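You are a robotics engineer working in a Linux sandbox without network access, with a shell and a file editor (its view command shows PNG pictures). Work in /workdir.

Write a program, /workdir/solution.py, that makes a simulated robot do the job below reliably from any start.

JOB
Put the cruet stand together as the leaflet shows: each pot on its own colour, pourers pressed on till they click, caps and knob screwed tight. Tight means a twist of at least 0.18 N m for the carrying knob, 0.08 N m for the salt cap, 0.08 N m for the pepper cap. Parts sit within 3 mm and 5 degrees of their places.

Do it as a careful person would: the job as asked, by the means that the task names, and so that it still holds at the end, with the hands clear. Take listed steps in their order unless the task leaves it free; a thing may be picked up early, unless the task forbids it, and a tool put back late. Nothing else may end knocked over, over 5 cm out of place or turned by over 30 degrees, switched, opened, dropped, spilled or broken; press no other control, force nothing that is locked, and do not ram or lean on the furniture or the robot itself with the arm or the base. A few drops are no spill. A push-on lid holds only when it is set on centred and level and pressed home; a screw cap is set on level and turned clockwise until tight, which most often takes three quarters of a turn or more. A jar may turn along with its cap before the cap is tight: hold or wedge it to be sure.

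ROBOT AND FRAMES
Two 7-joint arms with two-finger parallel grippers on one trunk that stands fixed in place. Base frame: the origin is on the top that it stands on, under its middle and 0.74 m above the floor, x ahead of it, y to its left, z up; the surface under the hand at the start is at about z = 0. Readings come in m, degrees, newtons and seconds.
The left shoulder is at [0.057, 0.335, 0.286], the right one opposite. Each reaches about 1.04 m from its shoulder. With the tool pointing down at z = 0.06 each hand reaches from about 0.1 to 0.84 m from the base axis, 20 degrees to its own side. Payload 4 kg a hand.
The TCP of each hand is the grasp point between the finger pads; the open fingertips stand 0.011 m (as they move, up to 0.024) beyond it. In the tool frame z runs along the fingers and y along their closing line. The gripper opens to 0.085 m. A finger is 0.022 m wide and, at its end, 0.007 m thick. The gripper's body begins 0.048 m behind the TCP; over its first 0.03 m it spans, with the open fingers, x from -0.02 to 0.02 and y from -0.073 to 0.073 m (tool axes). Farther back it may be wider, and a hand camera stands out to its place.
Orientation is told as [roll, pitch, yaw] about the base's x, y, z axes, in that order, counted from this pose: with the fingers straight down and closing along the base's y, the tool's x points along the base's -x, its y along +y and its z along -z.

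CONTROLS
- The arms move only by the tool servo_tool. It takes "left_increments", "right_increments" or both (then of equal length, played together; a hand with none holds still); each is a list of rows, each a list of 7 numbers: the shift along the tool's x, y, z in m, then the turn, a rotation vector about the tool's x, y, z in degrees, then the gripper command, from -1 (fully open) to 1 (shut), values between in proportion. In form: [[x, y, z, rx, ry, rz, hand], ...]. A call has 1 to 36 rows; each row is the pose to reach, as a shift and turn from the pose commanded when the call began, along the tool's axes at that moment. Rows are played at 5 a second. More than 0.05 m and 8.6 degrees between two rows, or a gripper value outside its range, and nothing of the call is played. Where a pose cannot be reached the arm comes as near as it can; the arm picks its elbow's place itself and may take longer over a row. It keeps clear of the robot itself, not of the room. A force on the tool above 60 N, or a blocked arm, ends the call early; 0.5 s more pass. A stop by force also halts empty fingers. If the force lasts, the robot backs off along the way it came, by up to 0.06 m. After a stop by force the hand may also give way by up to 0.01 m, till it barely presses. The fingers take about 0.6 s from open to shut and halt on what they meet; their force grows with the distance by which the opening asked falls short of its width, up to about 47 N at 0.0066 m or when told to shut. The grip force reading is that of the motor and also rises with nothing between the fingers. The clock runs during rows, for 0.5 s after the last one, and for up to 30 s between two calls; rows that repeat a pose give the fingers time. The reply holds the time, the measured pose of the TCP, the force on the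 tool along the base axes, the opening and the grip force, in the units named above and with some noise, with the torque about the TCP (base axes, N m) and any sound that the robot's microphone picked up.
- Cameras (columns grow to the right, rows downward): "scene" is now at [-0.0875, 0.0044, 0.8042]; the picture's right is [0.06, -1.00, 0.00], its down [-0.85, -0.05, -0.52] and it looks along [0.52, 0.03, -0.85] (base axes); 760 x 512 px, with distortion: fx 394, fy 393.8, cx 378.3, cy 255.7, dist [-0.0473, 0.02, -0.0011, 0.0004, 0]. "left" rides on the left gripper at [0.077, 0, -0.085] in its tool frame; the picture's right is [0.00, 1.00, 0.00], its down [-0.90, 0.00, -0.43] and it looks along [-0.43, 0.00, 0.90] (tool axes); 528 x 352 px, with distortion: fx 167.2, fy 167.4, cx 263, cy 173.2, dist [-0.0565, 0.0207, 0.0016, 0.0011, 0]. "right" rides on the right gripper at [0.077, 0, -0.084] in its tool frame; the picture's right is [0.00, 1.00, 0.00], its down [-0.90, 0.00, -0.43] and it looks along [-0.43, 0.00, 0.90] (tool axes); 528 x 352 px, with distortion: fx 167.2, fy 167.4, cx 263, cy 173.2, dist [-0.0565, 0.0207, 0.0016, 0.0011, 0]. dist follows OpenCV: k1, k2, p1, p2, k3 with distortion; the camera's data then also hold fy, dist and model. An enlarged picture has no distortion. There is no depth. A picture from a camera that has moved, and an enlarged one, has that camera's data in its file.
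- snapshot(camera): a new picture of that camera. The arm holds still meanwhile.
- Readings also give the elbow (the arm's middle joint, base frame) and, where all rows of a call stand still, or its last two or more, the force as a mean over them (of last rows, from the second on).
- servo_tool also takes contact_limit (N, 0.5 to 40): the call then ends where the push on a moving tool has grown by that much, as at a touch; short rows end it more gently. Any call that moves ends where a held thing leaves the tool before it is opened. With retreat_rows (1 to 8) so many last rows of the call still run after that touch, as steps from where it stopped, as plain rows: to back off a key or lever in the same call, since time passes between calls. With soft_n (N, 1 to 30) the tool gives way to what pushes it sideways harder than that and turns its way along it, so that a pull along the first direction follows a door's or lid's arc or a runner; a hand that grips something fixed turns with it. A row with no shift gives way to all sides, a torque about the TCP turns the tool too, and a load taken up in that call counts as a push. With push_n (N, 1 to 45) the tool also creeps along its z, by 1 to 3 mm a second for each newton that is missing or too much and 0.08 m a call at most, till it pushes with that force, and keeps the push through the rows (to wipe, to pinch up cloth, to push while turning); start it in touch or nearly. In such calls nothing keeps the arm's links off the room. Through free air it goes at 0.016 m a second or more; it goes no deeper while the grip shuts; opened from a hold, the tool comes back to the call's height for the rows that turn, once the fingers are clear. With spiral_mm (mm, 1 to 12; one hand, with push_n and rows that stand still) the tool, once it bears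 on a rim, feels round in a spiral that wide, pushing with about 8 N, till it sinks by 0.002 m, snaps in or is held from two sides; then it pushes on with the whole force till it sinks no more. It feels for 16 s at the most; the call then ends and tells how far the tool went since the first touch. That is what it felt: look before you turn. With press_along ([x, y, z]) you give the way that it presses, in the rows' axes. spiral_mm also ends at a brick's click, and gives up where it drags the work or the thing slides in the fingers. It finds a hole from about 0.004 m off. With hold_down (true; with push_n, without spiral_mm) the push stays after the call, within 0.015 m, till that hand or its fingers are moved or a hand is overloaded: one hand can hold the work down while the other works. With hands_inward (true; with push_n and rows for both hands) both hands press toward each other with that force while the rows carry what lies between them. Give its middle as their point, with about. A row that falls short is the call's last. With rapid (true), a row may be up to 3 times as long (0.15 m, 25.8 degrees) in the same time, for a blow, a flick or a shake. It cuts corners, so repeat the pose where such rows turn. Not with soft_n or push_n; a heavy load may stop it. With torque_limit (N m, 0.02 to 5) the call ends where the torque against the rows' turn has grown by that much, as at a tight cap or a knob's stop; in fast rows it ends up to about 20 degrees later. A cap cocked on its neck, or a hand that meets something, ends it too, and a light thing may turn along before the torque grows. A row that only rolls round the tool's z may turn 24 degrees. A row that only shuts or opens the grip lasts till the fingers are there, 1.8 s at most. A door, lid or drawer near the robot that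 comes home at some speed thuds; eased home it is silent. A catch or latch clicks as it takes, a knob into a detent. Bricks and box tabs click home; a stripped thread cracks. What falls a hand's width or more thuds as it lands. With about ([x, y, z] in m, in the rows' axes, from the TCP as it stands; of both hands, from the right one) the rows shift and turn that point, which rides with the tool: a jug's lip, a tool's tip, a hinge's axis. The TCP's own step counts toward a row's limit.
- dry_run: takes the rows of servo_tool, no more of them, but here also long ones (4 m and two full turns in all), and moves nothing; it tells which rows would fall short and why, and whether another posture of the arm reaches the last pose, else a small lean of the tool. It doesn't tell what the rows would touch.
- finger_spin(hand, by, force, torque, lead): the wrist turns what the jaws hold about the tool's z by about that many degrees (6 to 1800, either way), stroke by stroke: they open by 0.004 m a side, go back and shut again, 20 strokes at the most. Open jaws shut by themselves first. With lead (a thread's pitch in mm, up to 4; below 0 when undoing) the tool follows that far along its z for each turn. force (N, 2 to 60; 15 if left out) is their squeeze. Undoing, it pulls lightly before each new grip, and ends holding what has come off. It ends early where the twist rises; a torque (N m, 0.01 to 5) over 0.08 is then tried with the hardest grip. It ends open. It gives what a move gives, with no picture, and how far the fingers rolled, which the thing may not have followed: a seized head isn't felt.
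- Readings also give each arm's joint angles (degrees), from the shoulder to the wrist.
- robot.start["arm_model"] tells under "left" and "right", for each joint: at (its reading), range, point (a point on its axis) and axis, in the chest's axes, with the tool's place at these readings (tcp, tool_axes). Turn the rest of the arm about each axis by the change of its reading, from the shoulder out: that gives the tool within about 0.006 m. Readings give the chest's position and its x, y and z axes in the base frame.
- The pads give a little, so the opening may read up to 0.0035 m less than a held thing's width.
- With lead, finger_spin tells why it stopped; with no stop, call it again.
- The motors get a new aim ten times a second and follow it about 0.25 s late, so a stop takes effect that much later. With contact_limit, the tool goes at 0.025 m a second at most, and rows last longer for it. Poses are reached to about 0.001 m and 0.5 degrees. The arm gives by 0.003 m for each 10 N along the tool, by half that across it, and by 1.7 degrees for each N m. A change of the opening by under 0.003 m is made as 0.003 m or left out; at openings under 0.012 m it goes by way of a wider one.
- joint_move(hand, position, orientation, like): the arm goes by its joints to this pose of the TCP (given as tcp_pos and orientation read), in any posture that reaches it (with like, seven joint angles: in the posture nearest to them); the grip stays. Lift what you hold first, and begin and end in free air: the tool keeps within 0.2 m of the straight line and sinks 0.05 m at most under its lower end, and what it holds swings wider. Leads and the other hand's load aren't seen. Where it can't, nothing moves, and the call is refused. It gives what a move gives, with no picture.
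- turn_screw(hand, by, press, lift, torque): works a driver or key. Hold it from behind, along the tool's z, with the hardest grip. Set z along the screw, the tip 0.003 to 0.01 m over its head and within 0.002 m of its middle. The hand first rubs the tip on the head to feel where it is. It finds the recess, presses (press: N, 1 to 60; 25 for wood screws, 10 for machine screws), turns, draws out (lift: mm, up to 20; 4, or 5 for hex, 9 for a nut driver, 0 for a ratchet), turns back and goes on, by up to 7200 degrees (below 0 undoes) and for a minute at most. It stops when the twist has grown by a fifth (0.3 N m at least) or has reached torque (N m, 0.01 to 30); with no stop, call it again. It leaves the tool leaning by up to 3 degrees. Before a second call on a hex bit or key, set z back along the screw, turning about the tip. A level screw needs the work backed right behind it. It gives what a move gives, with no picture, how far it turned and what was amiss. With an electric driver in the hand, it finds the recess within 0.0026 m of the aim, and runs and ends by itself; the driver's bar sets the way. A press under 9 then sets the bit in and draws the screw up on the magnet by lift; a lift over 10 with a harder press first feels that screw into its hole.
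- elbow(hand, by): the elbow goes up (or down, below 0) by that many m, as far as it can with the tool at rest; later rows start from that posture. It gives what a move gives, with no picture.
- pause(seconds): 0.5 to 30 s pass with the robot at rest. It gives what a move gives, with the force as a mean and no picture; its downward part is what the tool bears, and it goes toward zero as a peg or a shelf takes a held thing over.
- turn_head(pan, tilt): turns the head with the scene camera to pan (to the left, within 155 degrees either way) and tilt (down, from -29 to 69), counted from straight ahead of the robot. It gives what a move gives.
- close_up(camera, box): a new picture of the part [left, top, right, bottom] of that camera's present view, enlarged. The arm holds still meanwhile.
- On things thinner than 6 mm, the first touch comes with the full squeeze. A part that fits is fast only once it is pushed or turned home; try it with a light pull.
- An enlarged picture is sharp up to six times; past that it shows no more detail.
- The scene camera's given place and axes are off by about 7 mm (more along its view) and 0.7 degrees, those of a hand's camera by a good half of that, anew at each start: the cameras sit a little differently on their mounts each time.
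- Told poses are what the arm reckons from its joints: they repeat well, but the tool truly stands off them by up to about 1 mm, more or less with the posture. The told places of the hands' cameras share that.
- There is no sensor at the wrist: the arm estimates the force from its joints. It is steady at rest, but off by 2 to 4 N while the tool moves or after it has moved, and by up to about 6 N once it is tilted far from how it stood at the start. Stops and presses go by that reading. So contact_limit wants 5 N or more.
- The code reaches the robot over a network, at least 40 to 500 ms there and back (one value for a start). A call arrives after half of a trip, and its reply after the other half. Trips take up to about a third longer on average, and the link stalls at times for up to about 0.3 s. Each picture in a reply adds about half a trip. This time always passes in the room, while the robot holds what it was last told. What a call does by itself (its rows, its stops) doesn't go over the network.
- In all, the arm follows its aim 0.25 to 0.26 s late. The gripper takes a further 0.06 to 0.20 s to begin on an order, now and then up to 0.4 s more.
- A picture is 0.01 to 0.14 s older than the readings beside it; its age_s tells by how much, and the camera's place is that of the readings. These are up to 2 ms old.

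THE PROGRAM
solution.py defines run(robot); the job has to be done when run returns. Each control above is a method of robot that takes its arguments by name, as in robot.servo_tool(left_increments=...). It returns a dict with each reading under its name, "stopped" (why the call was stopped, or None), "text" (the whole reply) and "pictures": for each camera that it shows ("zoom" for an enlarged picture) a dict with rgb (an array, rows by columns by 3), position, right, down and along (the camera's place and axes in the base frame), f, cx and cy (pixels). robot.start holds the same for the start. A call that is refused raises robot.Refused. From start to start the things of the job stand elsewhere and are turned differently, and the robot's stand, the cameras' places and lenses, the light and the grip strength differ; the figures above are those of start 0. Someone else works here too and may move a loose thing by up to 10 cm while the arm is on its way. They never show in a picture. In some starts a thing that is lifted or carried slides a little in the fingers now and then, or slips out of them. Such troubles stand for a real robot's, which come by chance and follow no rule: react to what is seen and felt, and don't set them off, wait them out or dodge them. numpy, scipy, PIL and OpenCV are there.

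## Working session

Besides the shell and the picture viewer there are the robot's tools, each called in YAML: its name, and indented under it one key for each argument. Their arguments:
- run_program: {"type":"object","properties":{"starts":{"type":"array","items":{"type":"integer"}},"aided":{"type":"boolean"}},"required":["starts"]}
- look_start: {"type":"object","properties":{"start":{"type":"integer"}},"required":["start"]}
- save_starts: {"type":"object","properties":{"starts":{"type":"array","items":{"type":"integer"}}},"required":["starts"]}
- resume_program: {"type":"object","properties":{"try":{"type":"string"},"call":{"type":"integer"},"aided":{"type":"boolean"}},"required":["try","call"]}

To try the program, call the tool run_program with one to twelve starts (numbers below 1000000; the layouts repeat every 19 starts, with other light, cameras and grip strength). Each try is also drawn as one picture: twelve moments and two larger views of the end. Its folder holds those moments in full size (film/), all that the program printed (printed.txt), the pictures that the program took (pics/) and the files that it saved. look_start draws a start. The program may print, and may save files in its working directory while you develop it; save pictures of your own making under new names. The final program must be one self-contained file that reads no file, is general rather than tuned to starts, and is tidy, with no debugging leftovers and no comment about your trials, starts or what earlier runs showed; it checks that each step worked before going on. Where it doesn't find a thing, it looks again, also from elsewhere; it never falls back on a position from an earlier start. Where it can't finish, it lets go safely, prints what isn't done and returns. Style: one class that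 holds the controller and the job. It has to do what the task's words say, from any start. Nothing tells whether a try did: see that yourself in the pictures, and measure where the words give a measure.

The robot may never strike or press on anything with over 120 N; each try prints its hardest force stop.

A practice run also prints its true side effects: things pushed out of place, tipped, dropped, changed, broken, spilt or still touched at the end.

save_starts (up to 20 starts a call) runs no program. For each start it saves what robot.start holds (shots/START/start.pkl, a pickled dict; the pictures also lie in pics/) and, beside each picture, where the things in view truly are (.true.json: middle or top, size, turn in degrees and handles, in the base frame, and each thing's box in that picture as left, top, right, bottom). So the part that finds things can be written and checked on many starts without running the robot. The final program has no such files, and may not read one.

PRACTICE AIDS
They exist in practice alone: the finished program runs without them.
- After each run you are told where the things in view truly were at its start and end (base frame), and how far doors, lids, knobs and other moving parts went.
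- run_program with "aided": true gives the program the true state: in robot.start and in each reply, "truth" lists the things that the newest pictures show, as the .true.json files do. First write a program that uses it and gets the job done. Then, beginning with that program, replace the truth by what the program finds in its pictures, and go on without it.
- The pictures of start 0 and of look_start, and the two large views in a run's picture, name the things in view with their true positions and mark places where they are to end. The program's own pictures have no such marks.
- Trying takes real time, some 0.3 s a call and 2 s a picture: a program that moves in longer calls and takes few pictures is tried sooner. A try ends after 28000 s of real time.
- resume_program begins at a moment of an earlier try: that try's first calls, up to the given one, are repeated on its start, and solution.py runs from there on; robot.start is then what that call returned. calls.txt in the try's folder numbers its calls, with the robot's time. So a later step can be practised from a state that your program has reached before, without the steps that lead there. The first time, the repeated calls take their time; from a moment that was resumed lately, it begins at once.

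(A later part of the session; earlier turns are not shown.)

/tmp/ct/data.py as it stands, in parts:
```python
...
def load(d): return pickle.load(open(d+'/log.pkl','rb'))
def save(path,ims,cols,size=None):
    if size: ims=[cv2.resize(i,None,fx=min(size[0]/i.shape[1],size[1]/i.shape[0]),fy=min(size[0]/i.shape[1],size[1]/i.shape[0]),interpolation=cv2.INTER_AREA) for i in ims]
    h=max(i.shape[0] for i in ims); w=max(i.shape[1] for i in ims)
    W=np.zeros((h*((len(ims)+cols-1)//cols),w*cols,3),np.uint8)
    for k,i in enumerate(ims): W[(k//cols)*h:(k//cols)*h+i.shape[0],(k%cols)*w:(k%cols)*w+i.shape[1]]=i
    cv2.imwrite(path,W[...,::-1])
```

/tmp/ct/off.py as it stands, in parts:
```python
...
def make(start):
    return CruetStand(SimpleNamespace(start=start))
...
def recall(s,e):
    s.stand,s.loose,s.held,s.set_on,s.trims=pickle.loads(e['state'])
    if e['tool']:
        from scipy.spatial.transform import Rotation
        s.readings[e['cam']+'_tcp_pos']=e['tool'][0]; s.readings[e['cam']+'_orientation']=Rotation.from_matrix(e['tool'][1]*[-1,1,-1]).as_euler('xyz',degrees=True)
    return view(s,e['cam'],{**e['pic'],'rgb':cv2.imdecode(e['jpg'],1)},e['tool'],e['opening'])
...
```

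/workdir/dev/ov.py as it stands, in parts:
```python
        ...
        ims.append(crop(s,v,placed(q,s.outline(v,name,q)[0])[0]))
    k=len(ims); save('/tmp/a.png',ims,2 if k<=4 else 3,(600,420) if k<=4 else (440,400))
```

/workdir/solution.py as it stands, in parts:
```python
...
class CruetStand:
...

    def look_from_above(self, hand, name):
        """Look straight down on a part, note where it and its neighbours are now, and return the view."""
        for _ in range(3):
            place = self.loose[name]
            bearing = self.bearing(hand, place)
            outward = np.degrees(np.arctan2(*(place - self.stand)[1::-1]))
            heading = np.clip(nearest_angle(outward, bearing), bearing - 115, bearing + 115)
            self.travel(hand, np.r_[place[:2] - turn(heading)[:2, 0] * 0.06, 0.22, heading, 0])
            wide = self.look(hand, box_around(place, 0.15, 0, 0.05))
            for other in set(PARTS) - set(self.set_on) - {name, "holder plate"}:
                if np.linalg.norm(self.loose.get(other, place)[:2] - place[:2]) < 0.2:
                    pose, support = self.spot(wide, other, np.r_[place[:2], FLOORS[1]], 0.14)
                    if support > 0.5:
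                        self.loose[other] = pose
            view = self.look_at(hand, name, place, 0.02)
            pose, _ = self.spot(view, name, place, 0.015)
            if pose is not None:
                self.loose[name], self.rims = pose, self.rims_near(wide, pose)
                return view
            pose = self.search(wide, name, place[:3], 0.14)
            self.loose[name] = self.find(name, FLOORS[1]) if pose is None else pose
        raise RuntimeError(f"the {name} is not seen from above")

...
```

run_program:
  starts: [102,103,106,109]
  aided: true

```text
start 102: the program ran to its end; ended at 1528 s after 463 calls; force stops 0; side effects: none; picture: runs/031_start102/film.png
truly, at the start (base frame, m): cruet stand foot middle [0.5, -0.03, 0.079], turned 82.0 degrees; holder plate middle [0.437, -0.29, 0.012], turned 90.0 degrees; handle sleeve middle [0.4, 0.3, 0.054], turned 90.0 degrees; oil cruet middle [0.553, -0.352, 0.059], turned 90.0 degrees; vinegar cruet middle [0.553, -0.228, 0.059], turned 90.0 degrees; salt shaker middle [0.47, 0.16, 0.034], turned 90.0 degrees; pepper shaker middle [0.472, 0.277, 0.034], turned 1.0 degrees; piri-piri bottle middle [0.4, 0.16, 0.047], turned 90.0 degrees; toothpick pot middle [0.4, 0.23, 0.041], turned 90.0 degrees; carrying knob middle [0.528, 0.289, 0.019], turned 47.0 degrees; oil pourer middle [0.613, -0.318, 0.023], turned 90.0 degrees; vinegar pourer middle [0.613, -0.262, 0.023], turned 90.0 degrees; salt cap middle [0.545, 0.16, 0.011], turned 90.0 degrees; pepper cap middle [0.545, 0.23, 0.011], turned 90.0 degrees; shaker tray middle [0.505, 0.23, 0.013], turned 90.0 degrees; cruet tray middle [0.505, -0.29, 0.006], turned 90.0 degrees
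truly, at the end (base frame, m): cruet stand foot middle [0.496, -0.031, 0.079], turned 80.0 degrees; holder plate middle [0.497, -0.03, 0.038], turned 80.0 degrees; handle sleeve middle [0.496, -0.031, 0.096], turned 54.0 degrees; oil cruet middle [0.456, -0.069, 0.061], turned -76.0 degrees; vinegar cruet middle [0.429, 0.267, 0.027], turned -104.0 degrees; salt shaker middle [0.47, 0.161, 0.034], turned 90.0 degrees; pepper shaker middle [0.53, 0.299, 0.021], turned -79.0 degrees; piri-piri bottle middle [0.4, 0.161, 0.047], turned 90.0 degrees; toothpick pot middle [0.401, 0.231, 0.041], turned 89.0 degrees; carrying knob middle [0.496, -0.031, 0.161], turned -82.0 degrees; oil pourer middle [0.613, -0.318, 0.023], turned 90.0 degrees; vinegar pourer middle [0.613, -0.262, 0.023], turned 90.0 degrees; salt cap middle [0.545, 0.16, 0.011], turned 90.0 degrees; pepper cap middle [0.545, 0.23, 0.011], turned 90.0 degrees; cruet tray middle [0.505, -0.29, 0.006], turned 90.0 degrees; shaker tray middle [0.505, 0.231, 0.013], turned 90.0 degrees
['the vinegar cruet does not go onto its seat: trying again', 'the vinegar cruet is not to be seen: trying again', 'something is in the way over the fallen vinegar cruet: trying again', 'something is in the way over the fallen vinegar cruet: trying again', 'something is in the way over the fallen vinegar cruet: trying again', 'giving up: something is in the way over the fallen vinegar cruet', 'not done: vinegar cruet, oil pourer, vinegar pourer, salt shaker, pepper shaker, salt cap, pepper cap, piri-piri bottle, toothpick pot']

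start 103: the program ran to its end; ended at 2343 s after 529 calls; force stops 0; side effects: none; picture: runs/031_start103/film.png
truly, at the start (base frame, m): cruet stand foot middle [0.429, -0.036, 0.079], turned 128.0 degrees; holder plate middle [0.585, -0.25, 0.012], turned 135.0 degrees; handle sleeve middle [0.141, 0.141, 0.054], turned 135.0 degrees; oil cruet middle [0.711, -0.211, 0.059], turned 135.0 degrees; vinegar cruet middle [0.623, -0.124, 0.059], turned 135.0 degrees; salt shaker middle [0.29, 0.092, 0.034], turned 135.0 degrees; pepper shaker middle [0.24, 0.141, 0.034], turned 135.0 degrees; piri-piri bottle middle [0.24, 0.042, 0.047], turned 135.0 degrees; toothpick pot middle [0.191, 0.092, 0.041], turned 135.0 degrees; carrying knob middle [0.215, 0.242, 0.019], turned 39.0 degrees; oil pourer middle [0.729, -0.145, 0.023], turned 135.0 degrees; vinegar pourer middle [0.689, -0.105, 0.023], turned 135.0 degrees; salt cap middle [0.356, 0.17, 0.011], turned 95.0 degrees; pepper cap middle [0.288, 0.206, 0.011], turned 65.0 degrees; cruet stand leaflet middle [0.252, -0.225, 0.133], turned 130.0 degrees; shaker tray middle [0.265, 0.166, 0.013], turned 135.0 degrees
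truly, at the end (base frame, m): cruet stand foot middle [0.429, -0.036, 0.079], turned 128.0 degrees; holder plate middle [0.429, -0.037, 0.038], turned 128.0 degrees; handle sleeve middle [0.429, -0.036, 0.096], turned -24.0 degrees; oil cruet middle [0.432, -0.093, 0.061], turned -91.0 degrees; vinegar cruet middle [0.712, -0.087, 0.033], turned 125.0 degrees; salt shaker middle [0.287, 0.092, 0.034], turned 136.0 degrees; pepper shaker middle [0.237, 0.141, 0.034], turned 136.0 degrees; piri-piri bottle middle [0.238, 0.042, 0.047], turned 136.0 degrees; toothpick pot middle [0.188, 0.091, 0.041], turned 136.0 degrees; carrying knob middle [0.429, -0.036, 0.161], turned -18.0 degrees; oil pourer middle [0.73, -0.151, 0.023], turned 134.0 degrees; vinegar pourer middle [0.737, -0.122, 0.023], turned 139.0 degrees; salt cap middle [0.353, 0.17, 0.011], turned 95.0 degrees; pepper cap middle [0.284, 0.206, 0.011], turned 65.0 degrees; cruet stand leaflet middle [0.252, -0.225, 0.133], turned 130.0 degrees
['the fingers do not get down beside the fallen handle sleeve: trying again', 'the fingers do not get down beside the fallen handle sleeve: trying again', 'the left hand does not get hold of the vinegar cruet: trying again', 'the fallen vinegar cruet is not seen from above: trying again', 'the fallen vinegar cruet is not seen from above: trying again', 'the fallen vinegar cruet is not seen from above: trying again', 'the fallen vinegar cruet is not seen from above: trying again', 'giving up: the fallen vinegar cruet is not seen from above', 'not done: vinegar cruet, oil pourer, vinegar pourer, salt shaker, pepper shaker, salt cap, pepper cap, piri-piri bottle, toothpick pot']

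start 106: the program ran to its end; ended at 440 s after 187 calls; force stops 0; side effects: none; picture: runs/031_start106/film.png
truly, at the start (base frame, m): cruet stand foot middle [0.506, 0.083, 0.079], turned 84.0 degrees; holder plate middle [0.437, -0.19, 0.012], turned 90.0 degrees; handle sleeve middle [0.4, 0.4, 0.054], turned 90.0 degrees; oil cruet middle [0.553, -0.252, 0.059], turned 90.0 degrees; vinegar cruet middle [0.553, -0.128, 0.059], turned 90.0 degrees; salt shaker middle [0.47, 0.26, 0.034], turned 90.0 degrees; pepper shaker middle [0.47, 0.33, 0.034], turned 90.0 degrees; piri-piri bottle middle [0.4, 0.26, 0.047], turned 90.0 degrees; toothpick pot middle [0.4, 0.33, 0.041], turned 90.0 degrees; carrying knob middle [0.485, 0.394, 0.019], turned -114.0 degrees; oil pourer middle [0.613, -0.218, 0.023], turned 90.0 degrees; vinegar pourer middle [0.613, -0.162, 0.023], turned 90.0 degrees; salt cap middle [0.545, 0.26, 0.011], turned 90.0 degrees; pepper cap middle [0.533, 0.314, 0.011], turned -14.0 degrees; cruet stand leaflet middle [0.172, 0.032, 0.133], turned 92.0 degrees; cruet tray middle [0.505, -0.19, 0.006], turned 90.0 degrees
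truly, at the end (base frame, m): cruet stand foot middle [0.506, 0.083, 0.079], turned 84.0 degrees; holder plate middle [0.506, 0.083, 0.038], turned 84.0 degrees; handle sleeve middle [0.387, 0.413, 0.017], turned 107.0 degrees; oil cruet middle [0.553, -0.252, 0.059], turned 90.0 degrees; vinegar cruet middle [0.553, -0.128, 0.059], turned 90.0 degrees; salt shaker middle [0.47, 0.26, 0.034], turned 90.0 degrees; pepper shaker middle [0.47, 0.33, 0.034], turned 90.0 degrees; piri-piri bottle middle [0.4, 0.26, 0.047], turned 90.0 degrees; toothpick pot middle [0.4, 0.33, 0.041], turned 90.0 degrees; carrying knob middle [0.485, 0.394, 0.019], turned -114.0 degrees; oil pourer middle [0.613, -0.218, 0.023], turned 90.0 degrees; vinegar pourer middle [0.613, -0.162, 0.023], turned 90.0 degrees; salt cap middle [0.545, 0.26, 0.011], turned 90.0 degrees; pepper cap middle [0.533, 0.314, 0.011], turned -14.0 degrees; shaker tray middle [0.505, 0.33, 0.013], turned 90.0 degrees; cruet tray middle [0.505, -0.19, 0.006], turned 90.0 degrees
['the fingers do not get down beside the fallen handle sleeve: trying again', 'the fingers do not get down beside the fallen handle sleeve: trying again', 'the fingers do not get down beside the fallen handle sleeve: trying again', 'the fingers do not get down beside the fallen handle sleeve: trying again', 'the fingers do not get down beside the fallen handle sleeve: trying again', 'giving up: the fingers do not get down beside the fallen handle sleeve', 'not done: handle sleeve, carrying knob, oil cruet, vinegar cruet, oil pourer, vinegar pourer, salt shaker, pepper shaker, salt cap, pepper cap, piri-piri bottle, toothpick pot']

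start 109: the program ran to its end; ended at 510 s after 197 calls; force stops 0; side effects: none; picture: runs/031_start109/film.png
truly, at the start (base frame, m): cruet stand foot middle [0.487, -0.087, 0.079], turned 93.0 degrees; holder plate middle [0.437, -0.34, 0.012], turned 90.0 degrees; handle sleeve middle [0.393, 0.251, 0.054], turned 90.0 degrees; oil cruet middle [0.553, -0.402, 0.059], turned 90.0 degrees; vinegar cruet middle [0.553, -0.278, 0.059], turned 90.0 degrees; salt shaker middle [0.462, 0.111, 0.034], turned 90.0 degrees; pepper shaker middle [0.462, 0.181, 0.034], turned 90.0 degrees; piri-piri bottle middle [0.392, 0.111, 0.047], turned 90.0 degrees; toothpick pot middle [0.392, 0.181, 0.041], turned 90.0 degrees; carrying knob middle [0.463, 0.251, 0.019], turned 90.0 degrees; oil pourer middle [0.613, -0.368, 0.023], turned 90.0 degrees; vinegar pourer middle [0.613, -0.312, 0.023], turned 90.0 degrees; salt cap middle [0.562, 0.132, 0.011], turned 7.0 degrees; pepper cap middle [0.522, 0.23, 0.011], turned -97.0 degrees; cruet stand leaflet middle [0.209, -0.072, 0.133], turned 90.0 degrees; shaker tray middle [0.497, 0.181, 0.013], turned 90.0 degrees
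truly, at the end (base frame, m): cruet stand foot middle [0.487, -0.087, 0.079], turned 93.0 degrees; holder plate middle [0.487, -0.087, 0.038], turned 92.0 degrees; handle sleeve middle [0.387, 0.211, 0.017], turned -112.0 degrees; oil cruet middle [0.553, -0.402, 0.059], turned 90.0 degrees; vinegar cruet middle [0.553, -0.278, 0.059], turned 90.0 degrees; salt shaker middle [0.462, 0.111, 0.034], turned 90.0 degrees; pepper shaker middle [0.462, 0.181, 0.034], turned 90.0 degrees; piri-piri bottle middle [0.392, 0.111, 0.047], turned 90.0 degrees; toothpick pot middle [0.39, 0.17, 0.041], turned 92.0 degrees; carrying knob middle [0.463, 0.251, 0.019], turned 90.0 degrees; oil pourer middle [0.613, -0.368, 0.023], turned 90.0 degrees; vinegar pourer middle [0.613, -0.312, 0.023], turned 90.0 degrees; salt cap middle [0.562, 0.131, 0.011], turned 7.0 degrees; pepper cap middle [0.523, 0.23, 0.011], turned -97.0 degrees; cruet tray middle [0.505, -0.34, 0.006], turned 90.0 degrees; shaker tray middle [0.498, 0.181, 0.013], turned 90.0 degrees
['something is in the way over the fallen handle sleeve: trying again', 'something is in the way over the fallen handle sleeve: trying again', 'something is in the way over the fallen handle sleeve: trying again', 'something is in the way over the fallen handle sleeve: trying again', 'something is in the way over the fallen handle sleeve: trying again', 'giving up: something is in the way over the fallen handle sleeve', 'not done: handle sleeve, carrying knob, oil cruet, vinegar cruet, oil pourer, vinegar pourer, salt shaker, pepper shaker, salt cap, pepper cap, piri-piri bottle, toothpick pot']
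```

```bash
cd /workdir; cp dev/core_029.py solution.py; python dev/sum.py 031 | cut -c1-1500; cd dev; python - <<'EOF'
from off import *
ims=[]
for d in ('103','106','109'):
    L,start=load('/workdir/runs/031_start'+d); s=make(start)
    k=[e for e in L if e['by'].startswith('look<look_from') or e['by'].startswith('look_at<look_from')]
    k=[e for e in k if 'fallen handle sleeve' in pickle.loads(e['state'])[1]][:1]
    for e in k:
        v=recall(s,e); im=v.rgb.copy(); cv2.putText(im,f"{d} {e['n']} {e['by']}",(4,16),0,.55,(255,0,255),2); ims.append(im)
for d,nm in (('102','fallen vinegar cruet'),('103','fallen vinegar cruet')):
    L,start=load('/workdir/runs/031_start'+d); s=make(start)
    k=[e for e in L if 'look_from' in e['by'] and nm in pickle.loads(e['state'])[1]]
    for e in k[-1:] if d=='102' else [k[0],k[-1]]:
        v=recall(s,e); im=v.rgb.copy(); cv2.putText(im,f"{d} {e['n']} {e['by']}",(4,16),0,.55,(255,0,255),2); ims.append(im)
save('/tmp/a.png',ims,3,(440,320))
EOF
```

```text
## 031_start102 hold plat@59 t.70(2.8)@85 c.70(2.9)@86; hand slee@86 !!handle sleeve up 61 tip -21 -> [0.372, 0.29, 0.019] tilt 83@105 !!let go@105; hand slee@106 !!over handle sleeve@130 same@133[0,0/0]> T[-0,-1/179] t.81(2.7)@134 a.67(3.1)@135; carr knob@156 !!carrying knob up 62 tip -17 -> [0.547, 0.275, 0.019] tilt 0@174 !!let go@174; carr knob@175 SPIRAL@200 t.53(2.9)@205 57; oil crue@219 THUD@233 !!oil cruet up 95 tip 24 -> [0.432, -0.34, 0.027] tilt 92@237 !!let go@237; oil crue@238 !!over oil cruet@259 c.27(2.2)@279 c.33(1.4)@282; vine crue@282 !!vinegar cruet up 63 tip 21 -> [0.447, -0.254, 0.026] tilt 92@300 !!let go@300; vine crue@301 !!over vinegar cruet@322 same@325[0,0/0]> T[-1,-1/3] same@330[0,0/0]> T[-1,-1/3] SPIRAL@337 same@340[0,0/0]> T[-6,-2/7] same@345[0,0/0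]> T[-6,-2/7] SPIRAL@352 same@355[0,0/0]> T[-6,-2/7] same@360[0,0/0]> T[-7,-3/7] SPIRAL@367 !!the vinegar cruet does not go onto its seat@368; vine crue@375 !!the vinegar cruet is not to be seen@401; vine crue@401 !!something is in the way over the fallen vinegar cruet@433; vine crue@435 !!something is in the way over the fallen vinegar cruet@442; vine crue@444 !!something is in the way over the fallen vinegar cruet@451; vine crue@453 !!something is in the way over the fallen vinegar cruet@460
## 031_start103 hand slee@83 THUD@96 !!handle sleeve up 89 tip 19 -> [0.13, 0.157, 0.017] tilt 85@100 !!let go@100; hand slee@101 !!the fingers do not get down beside the fallen handle sleeve@148; hand slee@150 !!the fingers do not get down beside the fallen handle sleeve@162; hand slee@164 !!over handle sleeve@187 same@190[0,0/0]> T[-1,4/180]; carr knob@203 !!carrying knob up 60 tip -17 -> [0.204, 0.242, 0.019] tilt 0@222 !!let go@222; carr knob@223 23 61; oil crue@272 p.62(2.7)@278 !!oil cruet up 83 tip 14 -> [0.718, -0.215, 0.059] tilt 0@287 !!let go@287; vine crue@322 !!vinegar cruet up 70 tip -18 -> [0.712, -0.086, 0.033] tilt 85@338 !!let go@338; vine crue@339 p.34(9.8)@368 p.32(9.2)@368 !!the left hand does not get hold of the vinegar cruet@377; vine crue@385 !!the fallen vinegar cruet is not seen from above@412; vine crue@412 !!the fallen vinegar cruet is not seen from above@442; vine crue@442 !!the fallen vinegar cruet is not seen from above@471; vine crue@471 !!the fallen vinegar cruet is not seen from above@500; vine crue@500 !!the fallen vinegar cruet is not seen from above@529
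## 031_start106 hand slee@85 !!handle sleeve up 77 tip -20 -> [0.384, 0.414, 0.018] tilt 84@104 !!let go@104; hand slee@105 !!the fingers do not get down beside the fallen handle sleeve@121; hand slee@123 !!the fingers do not get down beside the fallen handle sleeve@132; hand slee@134 !!the fingers do not get down beside the fallen handle sleeve@146; hand slee@148 !!the fingers do not get down beside the fallen handle sleeve@158; hand slee@160 !!the fingers do not get down beside the fallen handle sleeve@172; hand slee@174 !!the fingers do not get down beside the fallen handle sleeve@184
## 031_start109 hand slee@86 !!handle sleeve up 53 tip 12 -> [0.387, 0.211, 0.017] tilt 95@105 !!let go@105; hand slee@106 !!something is in the way over the fallen handle sleeve@153; hand slee@155 !!something is in the way over the fallen handle sleeve@161; hand slee@163 !!something is in the way over the fallen handle sleeve@169; hand slee@171 !!something is in the way over the fallen handle sleeve@177; hand slee@179 !!something is in the way over the fallen handle sleeve@186; hand slee@188 !!something is in the way over the fallen handle sleeve@194
```

View /tmp/a.png

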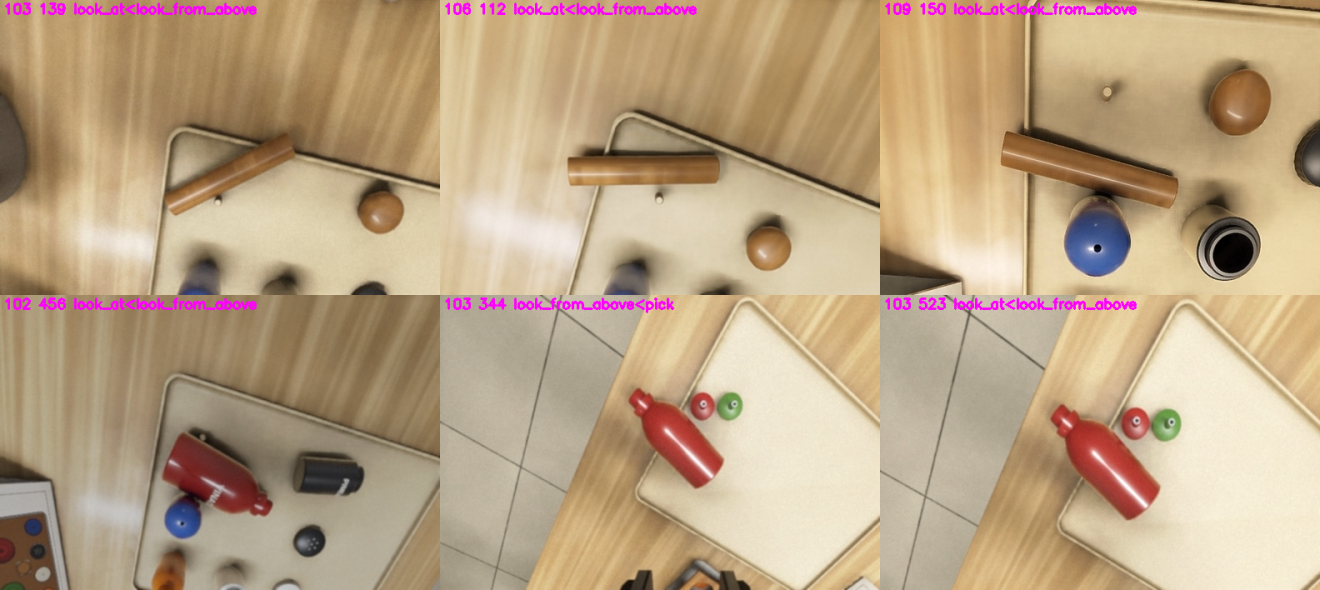

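```bash
cd /workdir; ls; ls dev; cmp solution.py dev/core_029.py && echo same; wc -l dev/core.py dev/core_029.py; sed -n 1,420p dev/core.py
```

```text
dev
pics
runs
shots
solution.py
start0
__pycache__
base.py
c1.py
core.py
core_027.py
core_028.py
core_029.py
data.py
drop.py
e1.py
e2.py
e3.py
e4.py
ed.py
ex.py
h1.py
h2.py
h3.py
h4.py
hv.py
last.sh
m1.py
m2.py
mo.py
mont.py
off.py
ov.py
pics.py
r1.py
re1.py
show.py
sum.py
t1.py
t2.py
t3.py
t4.py
t5.py
t6.py
t7.py
t8.py
t9.py
vi.py
vis.py
wrap.py
x1.py
same
  1330 dev/core.py
  1227 dev/core_029.py
  2557 total
"""Put the cruet stand together, step by step as its leaflet shows.

Parts are found by matching their outlines to the edges in a picture, and are
seated by touch.  A hand's pose is [x, y, z, heading, lean]: the heading is the
direction in which its camera stands out, and the lean tips the hand that way;
a sixth number, where there is one, rolls it to the side.
A thing's pose is [x, y, z, roll, pitch, yaw] of the middle of its underside.
Lengths are in metres, except in the tables, which are in millimetres.
"""
from contextlib import suppress
from types import SimpleNamespace

import cv2
import numpy as np
from scipy.ndimage import maximum_filter
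from scipy.optimize import least_squares
from scipy.spatial.transform import Rotation

MM = 1e-3
UP = np.array([0.0, 0.0, 1.0])
SIDES = {"left": 1, "right": -1}
WIDE_OPEN = 0.085
UPPER_ARM, FOREARM, WRIST = 0.4208, 0.3143, 0.3095
LONGEST, MOST_BENT = 0.722, 114  # from shoulder to wrist, and degrees at the wrist
GIVE = 0.00055  # how far the arm sinks, for each newton, when a push is over
ON_THE_TABLE = np.array([1, 1, 0, 0, 0, 1])  # what such a thing keeps of a pose
FLOORS = np.array([0.0, 0.004])  # the table and a tray
WORK_MIDDLE, WORK_REACH = np.array([0.45, 0.02, 0.004]), 0.48
OVER_PARTS, OVER_STAND, PARKED = 0.13, 0.188, 0.36  # heights that clear them
MEETING = np.array([0.45, 0, 0.28])  # where one hand passes a part to the other


def kind(profile, bore=0, grip=0, shift=0, width=0, leans=(0,), meets=0, rests=0, seat=None, play=(0, 0, 0, 0)):
    """An upright round thing.

    profile: (radius, height) from the bottom up; bore: radius of its mouth.
    grip, shift, width: height of the fingertips on it, its offset along the
    pads, and its width there.  meets, rests, seat: height of its underside
    where it first meets the stand, when it is set on, and when it is fast.
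    play: how far its z, roll, pitch and yaw may be off when it has been found.
    """
    return SimpleNamespace(
        profile=np.array(profile) * MM, bore=bore * MM, grip=grip * MM, shift=shift * MM,
        width=width * MM, leans=leans, meets=meets * MM, rests=rests * MM,
        seat=(rests if seat is None else seat) * MM, play=np.array(play) * [MM, 1, 1, 1],
        oblong=play[3] > 0, fallen_from=None)


def tipped_over(shape, pitch):
    """That kind after its top has tipped toward x by that pitch, with its widest stretch over the origin."""
    (radii, heights), sin, cos = shape.profile.T / MM, np.sin(np.radians(pitch)), np.cos(np.radians(pitch))
    radius, waist = radii.max(), heights[radii == radii.max()].mean()
    half, height = max(waist, heights[-1] - waist, radius), max(radii * sin - heights * cos)
    fallen = kind([(half, 0), (half, height + radius * sin)],
                  grip=height + waist * cos - 6, width=2 * radius, play=(3, 0, 4, 3))
    fallen.fallen_from, fallen.base = shape, np.array([-waist * sin * MM, 0, height * MM, 0, pitch, 0])
    return fallen


PLATE = kind([(18, 0), (18, 16)], grip=10.3, shift=-5.5, width=24, leans=(28,), meets=157, rests=30, play=(0, 0, 0, 3))
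SLEEVE = kind([(9, 0), (9, 100), (4.3, 100)], 4.3, grip=78, width=18, meets=157, rests=46)
KNOB = kind([(12.5, 0), (12.5, 11), (15, 14), (15, 23), (13.3, 27), (7, 30.3), (0, 30.5)],
            grip=12, width=30, meets=157, rests=152, seat=146)
CRUET = kind([(24, 0), (24, 66), (20.5, 78), (15.5, 86), (12.3, 94), (12.3, 100), (7.8, 100),
              (7.8, 110)], 5.8, grip=92, width=24.5, meets=34, rests=6)
POURER = kind([(13, 0), (13, 14.2), (3.5, 17), (2.5, 38)], 1.5,
              grip=3, width=26, meets=116, rests=107, seat=106)
SHAKER = kind([(17, 0), (17, 51.5), (12, 51.5), (12, 60)], 10,
              grip=39, width=34, leans=(20, 15), meets=34, rests=6)
CAP = kind([(16.8, 0), (16.8, 11.2), (12, 12.7), (0, 14)],
           grip=4, shift=4, width=34, leans=(20, 15), meets=66, rests=62, seat=58)
BOTTLE = kind([(17, 0), (17, 56), (14.5, 62), (7.3, 70), (7.3, 86)],
              grip=42, width=34, leans=(0, 15), meets=34, rests=6)
POT = kind([(17, 0), (17, 60), (15, 66), (11, 70.5), (0, 73)], 2,
           grip=42, width=34, leans=(0, 15), meets=34, rests=6)
POST = kind([(3, 52), (3, 157)])
PEDESTAL = kind([(16, 6), (16, 30), (11, 30), (11, 46), (3, 46), (3, 157)])
SLAB = kind([(26, 0), (26, 34)])
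RIM = kind([(1000, 0), (1000, 12)])  # all that lies beyond a tray's rim

# The coloured spots of the foot: place, radius, and radius of the plate's hole over it.
SPOTS = {"green": (-46, 32, 21.8, 24.5), "red": (46, 32, 21.8, 24.5),
         "orange": (-79, -36, 14.8, 17.5), "white": (-27, -36, 14.8, 17.5),
         "black": (27, -36, 14.8, 17.5), "blue": (79, -36, 14.8, 17.5)}

# Ranges of hue, saturation, and brightness against the surroundings.
COLOURS = {"green": ((48, 150), (0.3, 1), (0, 1.3)), "red": ((-25, 22), (0.45, 1), (0, 1.3)),
           "orange": ((15, 42), (0.6, 1), (0, 1.3)), "blue": ((195, 260), (0.25, 1), (0, 1.3)),
           "brown": ((15, 45), (0.38, 0.8), (0, 0.95)), "white": ((-60, 300), (0, 0.42), (0.62, 9)),
           "black": ((-60, 300), (0, 0.55), (0, 0.6))}

# The parts in the leaflet's order: kind, colour, and the part that it goes onto.
PARTS = {name: SimpleNamespace(kind=shape, colour=colour, onto=onto) for name, shape, colour, onto in [
    ("holder plate", PLATE, "black", None),
    ("handle sleeve", SLEEVE, "brown", None),
    ("carrying knob", KNOB, "brown", "handle sleeve"),
    ("oil cruet", CRUET, "green", None),
    ("vinegar cruet", CRUET, "red", None),
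    ("oil pourer", POURER, "green", "oil cruet"),
    ("vinegar pourer", POURER, "red", "vinegar cruet"),
    ("salt shaker", SHAKER, "white", None),
    ("pepper shaker", SHAKER, "black", None),
    ("salt cap", CAP, "white", "salt shaker"),
    ("pepper cap", CAP, "black", "pepper shaker"),
    ("piri-piri bottle", BOTTLE, "orange", None),
    ("toothpick pot", POT, "blue", None)]}
STEPS = list(PARTS)

# Under further names: the ways in which a part may lie when it has fallen over.
FALLEN = {name: {} for name in STEPS}
for name in STEPS[1:]:
    shape = PARTS[name].kind
    for word, pitch in [("fallen", 90)] + [("nose-down", 114)] * (shape is POURER):
        FALLEN[name][f"{word} {name}"] = SimpleNamespace(kind=tipped_over(shape, pitch), colour=PARTS[name].colour)
    PARTS |= FALLEN[name]
ON_THE_POST = ("holder plate", "handle sleeve", "carrying knob")

TRIES = 7  # for each step
KNOB_TWIST, CAP_TWIST = 0.27, 0.11  # N m, with a margin over the 0.18 and 0.08 asked for
CAP_SWEEP = 35  # degrees to either side that the hand turns a cap beside the handle
CAP_DEPTH = 0.01  # from where the shut fingertips meet a cap down to where they grip it
TRIM_SPREAD = np.array([0.005] * 3 + [0.01] * 3)  # how far a camera may sit off its told pose
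LOOSE_FIT = [0.006, 0.006, 0.006, 1, 1, 3]  # how far that may seem to shift and turn a thing
FINEST = 0.0003  # how true to its outline a part is
# The share of an outline that has to lie on edges: where it is expected, elsewhere, and lying any way.
SURE, FOUND, FOUND_FALLEN = 0.3, 0.42, 0.6


def turn(degrees):
    return Rotation.from_euler("z", degrees, degrees=True).as_matrix()


def unit(vectors):
    return vectors / np.maximum(np.linalg.norm(vectors, axis=-1, keepdims=True), 1e-12)


def nearest_angle(angle, near):
    return near + (angle - near + 180) % 360 - 180


def tool_axes(heading, lean, roll=0):
    rotation = Rotation.from_euler("xyz", [roll, -lean, heading - 180], degrees=True)
    return rotation.as_matrix() * [-1, 1, -1]


def fingertip(opening):
    """How far the fingertips stand beyond the TCP."""
    return np.interp(opening, [0, 0.02, 0.035, 0.05, 0.06, 0.07, 0.085],
                     [0.024, 0.0236, 0.0225, 0.0205, 0.0185, 0.016, 0.011])


def hand_boxes(opening):
    """Boxes round the fingers, the gripper and its camera: two corners each, in the tool frame."""
    y, z = opening / 2 / MM, fingertip(opening) / MM
    finger = np.array([[(-11, y, z - 38), (11, y + 7, z)],
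                       [(-9, y + 7, z - 44), (9, y + 14, z - 6)],
                       [(-15, y, z - 66), (15, y + 35, z - 42)],
                       [(-19, 0, -88), (19, 68, z - 66)]])
    body = [[(-38, -16, -160), (38, 16, -92)], [(-28, -28, -160), (28, 28, -90)],
            [(-16, -38, -160), (16, 38, -88)], [(-54, -17, -124), (-28, 17, -84)],
            [(38, -12, -128), (66, 12, -104)], [(64, -22, -116), (92, 22, -81)]]
    return np.sort(np.vstack([finger, finger * [1, -1, 1], body]), axis=1) * MM


def ring(x, y, z, radius, gap=0.003):
    """A level circle as an outline: rows of a point and the tangent there."""
    angle = np.linspace(0, 2 * np.pi, max(8, int(2 * np.pi * radius / gap)), endpoint=False)
    cos, sin = np.cos(angle), np.sin(angle)
    return np.c_[x + radius * cos, y + radius * sin, z + 0 * cos, -sin, cos, 0 * cos]


def box_around(middle, half, low, high):
    return np.array([[middle[0] + i * half, middle[1] + j * half, z]
                     for i in (-1, 1) for j in (-1, 1) for z in (low, high)])


def placed(pose, outline):
    """The points and tangents of an outline with its thing at that pose."""
    axes = Rotation.from_euler("xyz", pose[3:6], degrees=True).as_matrix()
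    return pose[:3] + outline[:, :3] @ axes.T, outline[:, 3:] @ axes.T


def relative(pose, point):
    """A point in the frame of a thing at that pose."""
    return Rotation.from_euler("xyz", pose[3:6], degrees=True).inv().apply(point - pose[:3])


def foot_marks(gap=0.003):
    return np.vstack([ring(x * MM, y * MM, 0.006, r * MM, gap) for x, y, r, _ in SPOTS.values()])


def plate_marks():
    """The upper edges of the plate and its holes, with the wood to the left of each."""
    marks = [ring(x * MM, y * MM, 0.004, r * MM) * [1, 1, 1, -1, -1, 1] for x, y, _, r in SPOTS.values()]
    for side, (half, away) in enumerate([(0.092, 0.063), (0.051, 0.104)] * 2):
        edge = np.array([[t, -away, 0.004, 1, 0, 0] for t in np.arange(-half, half, 0.003)])
        marks.append(np.hstack(placed(np.array([0, 0, 0, 0, 0, 90 * side]), edge)))
    return np.vstack(marks)


def behind(points, eye, shape, margin):
    """Which points a round thing at the origin hides from the eye."""
    (radii, heights), rays = shape.profile.T, eye - points
    levels = np.r_[np.arange(heights[0], heights[-1], 0.002) + 1e-6, heights[1:] - 1e-6]
    closest = -(points * rays)[:, :2].sum(1) / ((rays[:, :2] ** 2).sum(1) + 1e-12)
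    share = np.c_[(levels - points[:, 2:]) / rays[:, 2:], closest]
    x, y, z = np.moveaxis(points[:, None] + share[..., None] * rays[:, None], -1, 0)
    radii = np.interp(z, heights + 1e-9 * np.arange(len(heights)), radii, left=-1, right=-1) + margin
    return ((share > 1e-4) & (share < 1) & (np.hypot(x, y) < radii)).any(1)


def surface(shape, gap):
    """Radius, height and outward normal at even steps along a profile, smoothed over gentle bends."""
    steps = np.diff(shape.profile, axis=0)
    slope = np.arctan2(steps[:, 1], steps[:, 0])
    bend = np.diff(np.r_[0, slope, np.pi])
    curved = np.r_[0, steps[:, 0] != 0, 0]
    gentle = np.where(np.abs(bend) > 0.7, 0, bend) / np.maximum(curved[1:] + curved[:-1], 1)
    run = np.r_[0, np.cumsum(np.linalg.norm(steps, axis=1))]
    along = np.arange(gap / 2, run[-1], gap)
    i = np.searchsorted(run, along) - 1
    share = (along - run[i]) / np.diff(run)[i]
    angle = slope[i] + curved[i + 1] * (gentle[i + 1] * share - gentle[i] * (1 - share))
    radius, height = (shape.profile[i] + share[:, None] * steps[i]).T
    return radius, height, np.sin(angle), -np.cos(angle), shape.profile[np.abs(bend) > 0.7]


def round_outline(shape, eye, gap=0.002):
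    """The rims and the silhouette that a round thing at the origin shows to the eye."""
    if shape.fallen_from:
        return np.hstack(placed(shape.base, round_outline(shape.fallen_from, relative(shape.base, eye), gap)))
    radius, height, outward, upward, rims = surface(shape, 0.0001)
    lines = [ring(0, 0, z, r, gap) for r, z in [*rims, (shape.bore, shape.profile[-1, 1])] if r > 0]
    grazing = (radius - upward * (eye[2] - height) / outward) / max(np.hypot(*eye[:2]), 1e-6)
    swing = np.arccos(grazing.clip(-1, 1))
    on = (np.abs(grazing[1:]) < 1) | (np.diff(swing) != 0)
    on &= np.hypot(np.diff(outward), np.diff(upward)) < 0.3
    run = np.r_[0, np.cumsum(on * np.hypot(radius[1:] * np.diff(swing), 0.0001 * np.hypot(*unit(eye)[:2])))]
    radius, height, outward, upward, swing = (np.interp(np.arange(gap / 2, run[-1], gap), run, values)
                                              for values in (radius, height, outward, upward, swing))
    for side in (-1, 1):
        angle = np.arctan2(eye[1], eye[0]) + side * swing
        spoke = np.c_[np.cos(angle), np.sin(angle)]
        points, normals = np.c_[radius[:, None] * spoke, height], np.c_[outward[:, None] * spoke, upward]
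        lines.append(np.c_[points, unit(np.cross(normals, eye - points))])
    outline = np.vstack(lines)
    return outline[~behind(outline[:, :3], eye, shape, -0.0004)]


def skin(shape, eye):
    """Points spread over the side that a round thing at the origin shows to the eye, with their normals."""
    if shape.fallen_from:
        return np.hstack(placed(shape.base, skin(shape.fallen_from, relative(shape.base, eye))))
    radius, height, outward, upward, _ = surface(shape, 0.002)
    spokes = ring(0, 0, 0, 1, np.pi / 8)[:, None, :3]
    points = (radius[:, None] * spokes + height[:, None] * UP).reshape(-1, 3)
    normals = (outward[:, None] * spokes + upward[:, None] * UP).reshape(-1, 3)
    weight = (normals * unit(eye - points)).sum(1).clip(0) ** 2 * np.hypot(*points[:, :2].T)
    weight = np.cumsum(weight * ~behind(points, eye, shape, -0.0004))
    return np.c_[points, normals][np.searchsorted(weight, np.linspace(0.01, 0.99, 40) * weight[-1])]


def grain(image, faint=4.0):
    """The direction of the edge at each pixel as a doubled angle, fading where the edge is faint."""
    gx, gy = (cv2.Sobel(image, -1, *axis, scale=1 / 8) for axis in ((1, 0), (0, 1)))
    xx, yy, xy = (gx * gx).sum(2), (gy * gy).sum(2), (gx * gy).sum(2)
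    return np.dstack([xx - yy, 2 * xy]) / (xx + yy + faint ** 2)[..., None]


def doubled(directions):
    x, y = directions[..., 0], directions[..., 1]
    return np.stack([x * x - y * y, 2 * x * y], -1)


def sample(image, pixels):
    return cv2.remap(image, pixels.astype(np.float32), None, cv2.INTER_LINEAR)


class CruetStand:
    """Drives the robot and does the job.  A step that goes wrong raises RuntimeError."""

    def __init__(self, robot):
        self.robot = robot
        self.readings = dict(robot.start)
        self.lenses = dict(robot.start["pictures"])
        self.trims = {camera: np.zeros(6) for camera in self.lenses}
        self.openings = dict.fromkeys(SIDES, WIDE_OPEN)
        self.shoulders, self.mounts = {}, {}
        for hand in SIDES:
            self.shoulders[hand] = np.add(robot.start["arm_model"][hand]["point"][1],
                                          robot.start["chest position"])
            position, axes = self.tool(hand)
            eye, eye_axes = self.told_camera(self.lenses[hand])
            self.mounts[hand] = axes.T @ (eye - position), axes.T @ eye_axes
        self.clicked = False
        self.stand = None  # pose of the foot
        self.loose = {}  # poses of the parts that lie about
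        self.held = None  # the part in a hand, and how it sits there
        self.set_on = []  # parts on the stand
        self.done = []  # those of them that are fast and checked
        self.clearings = []  # level places from which parts have been taken
        self.setbacks = 0  # how often the present step has gone wrong
        self.rims = []  # near the present part
        self.run_down = 0  # how far the present cap has sunk
        self.bad_headings = []  # from which the present part was not seen or not reached

    # ------------------------------------------------------------------ moving

    def call(self, control, **arguments):
        try:
            reply = getattr(self.robot, control)(**arguments)
        except self.robot.Refused as refusal:
            raise RuntimeError(f"{control} was refused: {refusal}") from refusal
        self.readings.update(reply)
        self.clicked |= any(line.startswith("heard") and ("snap" in line or "click" in line)
                            for line in reply["text"].splitlines())
        return reply

    def tool(self, hand):
        roll, pitch, yaw = self.readings[hand + "_orientation"]
        return np.array(self.readings[hand + "_tcp_pos"]), tool_axes(yaw + 180, -pitch, roll)

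    def bearing(self, hand, point):
        """The heading at which the wrist is in the middle of its range."""
        x, y = point[:2] - self.shoulders[hand][:2]
        return np.degrees(np.arctan2(y, x))

    def pose(self, hand):
        position = self.tool(hand)[0]
        _, pitch, yaw = self.readings[hand + "_orientation"]
        wound = self.bearing(hand, position) - SIDES[hand] * self.readings[hand + "_joint angles"][6]
        return np.r_[position, nearest_angle(yaw + 180, wound), -pitch]

    def play(self, hand, poses, **options):
        """Play poses as rows, and tell why they were stopped, if they were."""
        position, axes = self.tool(hand)
        rows = [[*(axes.T @ (pose[:3] - position)),
                 *Rotation.from_matrix(axes.T @ tool_axes(*pose[3:])).as_rotvec(degrees=True),
                 1 - 2 * self.openings[hand] / WIDE_OPEN] for pose in poses]
        if "push_n" in options:
            options["press_along"] = (axes.T @ -UP).tolist()
        reply = self.call("servo_tool", **{hand + "_increments": np.array(rows).tolist()}, **options)
        if "out of reach" in reply["text"]:
            raise RuntimeError(f"the {hand} hand is out of reach")
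        if self.held and "left the tool" in (reply["stopped"] or ""):
            raise RuntimeError(f"the {self.held.name} has slipped out of the fingers")
        return reply["stopped"]

    def follow(self, hand, corners, step=0.03, **options):
        poses = [np.r_[self.pose(hand), self.readings[hand + "_orientation"][0]]]
        for corner in corners:
            corner = np.pad(corner, (0, 6 - len(corner)))
            way = corner - poses[-1]
            count = int(max(np.linalg.norm(way[:3]) / step, np.linalg.norm(way[3:]) / 7.5)) + 1
            poses += list(np.linspace(poses[-1], corner, count + 1)[1:])
        poses = poses[1:] + poses[-1:]
        for first in range(0, len(poses), 22):
            stopped = self.play(hand, poses[first:first + 22], **options)
            if stopped:
                return stopped
        return None

    def move(self, hand, *corners):
        """Move through free air."""
        stopped = self.follow(hand, corners)
        if stopped and "left the tool" in stopped:  # empty fingers that spring back count as that too
            stopped = self.follow(hand, corners[-1:])
        if stopped:
            raise RuntimeError(f"the {hand} hand was stopped on its way")

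    def lower(self, hand, goal, limit=6):
        """Go to the goal gently, till something bears the hand; tell how far above it that was."""
        while True:
            before = self.pose(hand)[2]
            stopped = self.follow(hand, [goal], step=0.004, contact_limit=limit)
            if not stopped or before - self.pose(hand)[2] < 0.0015:
                return self.pose(hand)[2] - goal[2]

    def grip(self, hand, opening):
        """Set the fingers with the arm at rest, and tell how far apart they stay."""
        self.openings[hand] = opening
        rows = [[0, 0, 0, 0, 0, 0, 1 - 2 * opening / WIDE_OPEN]] * 2
        return self.call("servo_tool", **{hand + "_increments": rows})[hand + "_grip_width"]

    def reaches(self, hand, pose):
        span, bent = self.stretch(hand, pose)
        return span < LONGEST + 0.005 and bent < MOST_BENT

    def within_reach(self, hand, pose, lowest):
        """The pose, lowered and then drawn in as far as it takes to reach it."""
        pose = pose.copy()
        for _ in range(150):
            if self.reaches(hand, pose):
                return pose
            if pose[2] - 0.003 > lowest:
                pose[2] -= 0.003
            else:
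                pose[:2] -= 0.003 * unit(pose[:2] - self.shoulders[hand][:2])
        raise RuntimeError(f"the {hand} hand does not reach there")

    def aloft(self, hand, pose, hanging):
        """The pose, brought within reach at a height where what hangs under the TCP clears everything."""
        low = self.within_reach(hand, pose, OVER_PARTS + hanging)
        if self.stand is None or np.linalg.norm(low[:2] - self.stand[:2]) > 0.14:
            return low
        return self.within_reach(hand, pose, OVER_STAND + hanging)

    def cross(self, hand, goal, hanging):
        """Go up, across and down."""
        start = self.pose(hand)
        across = np.linspace(start, goal, int(np.linalg.norm(goal[:2] - start[:2]) / 0.028) + 2)
        across[:, 2] = max(start[2], goal[2], OVER_STAND + hanging)
        across = [self.aloft(hand, pose, hanging) for pose in across]
        rise = self.within_reach(hand, np.r_[start[:2], across[0][2], start[3:]], start[2])
        self.move(hand, rise, *across, self.within_reach(hand, goal, min(goal[2], across[-1][2])))

    def park(self, hand):
        """Bring the hand to its own side, out of the way and out of the scene camera's view."""
        goal = np.array([0.45, 0.42 * SIDES[hand], PARKED, 0, 0])
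        if np.linalg.norm(self.pose(hand)[:3] - goal[:3]) > 0.02:
```

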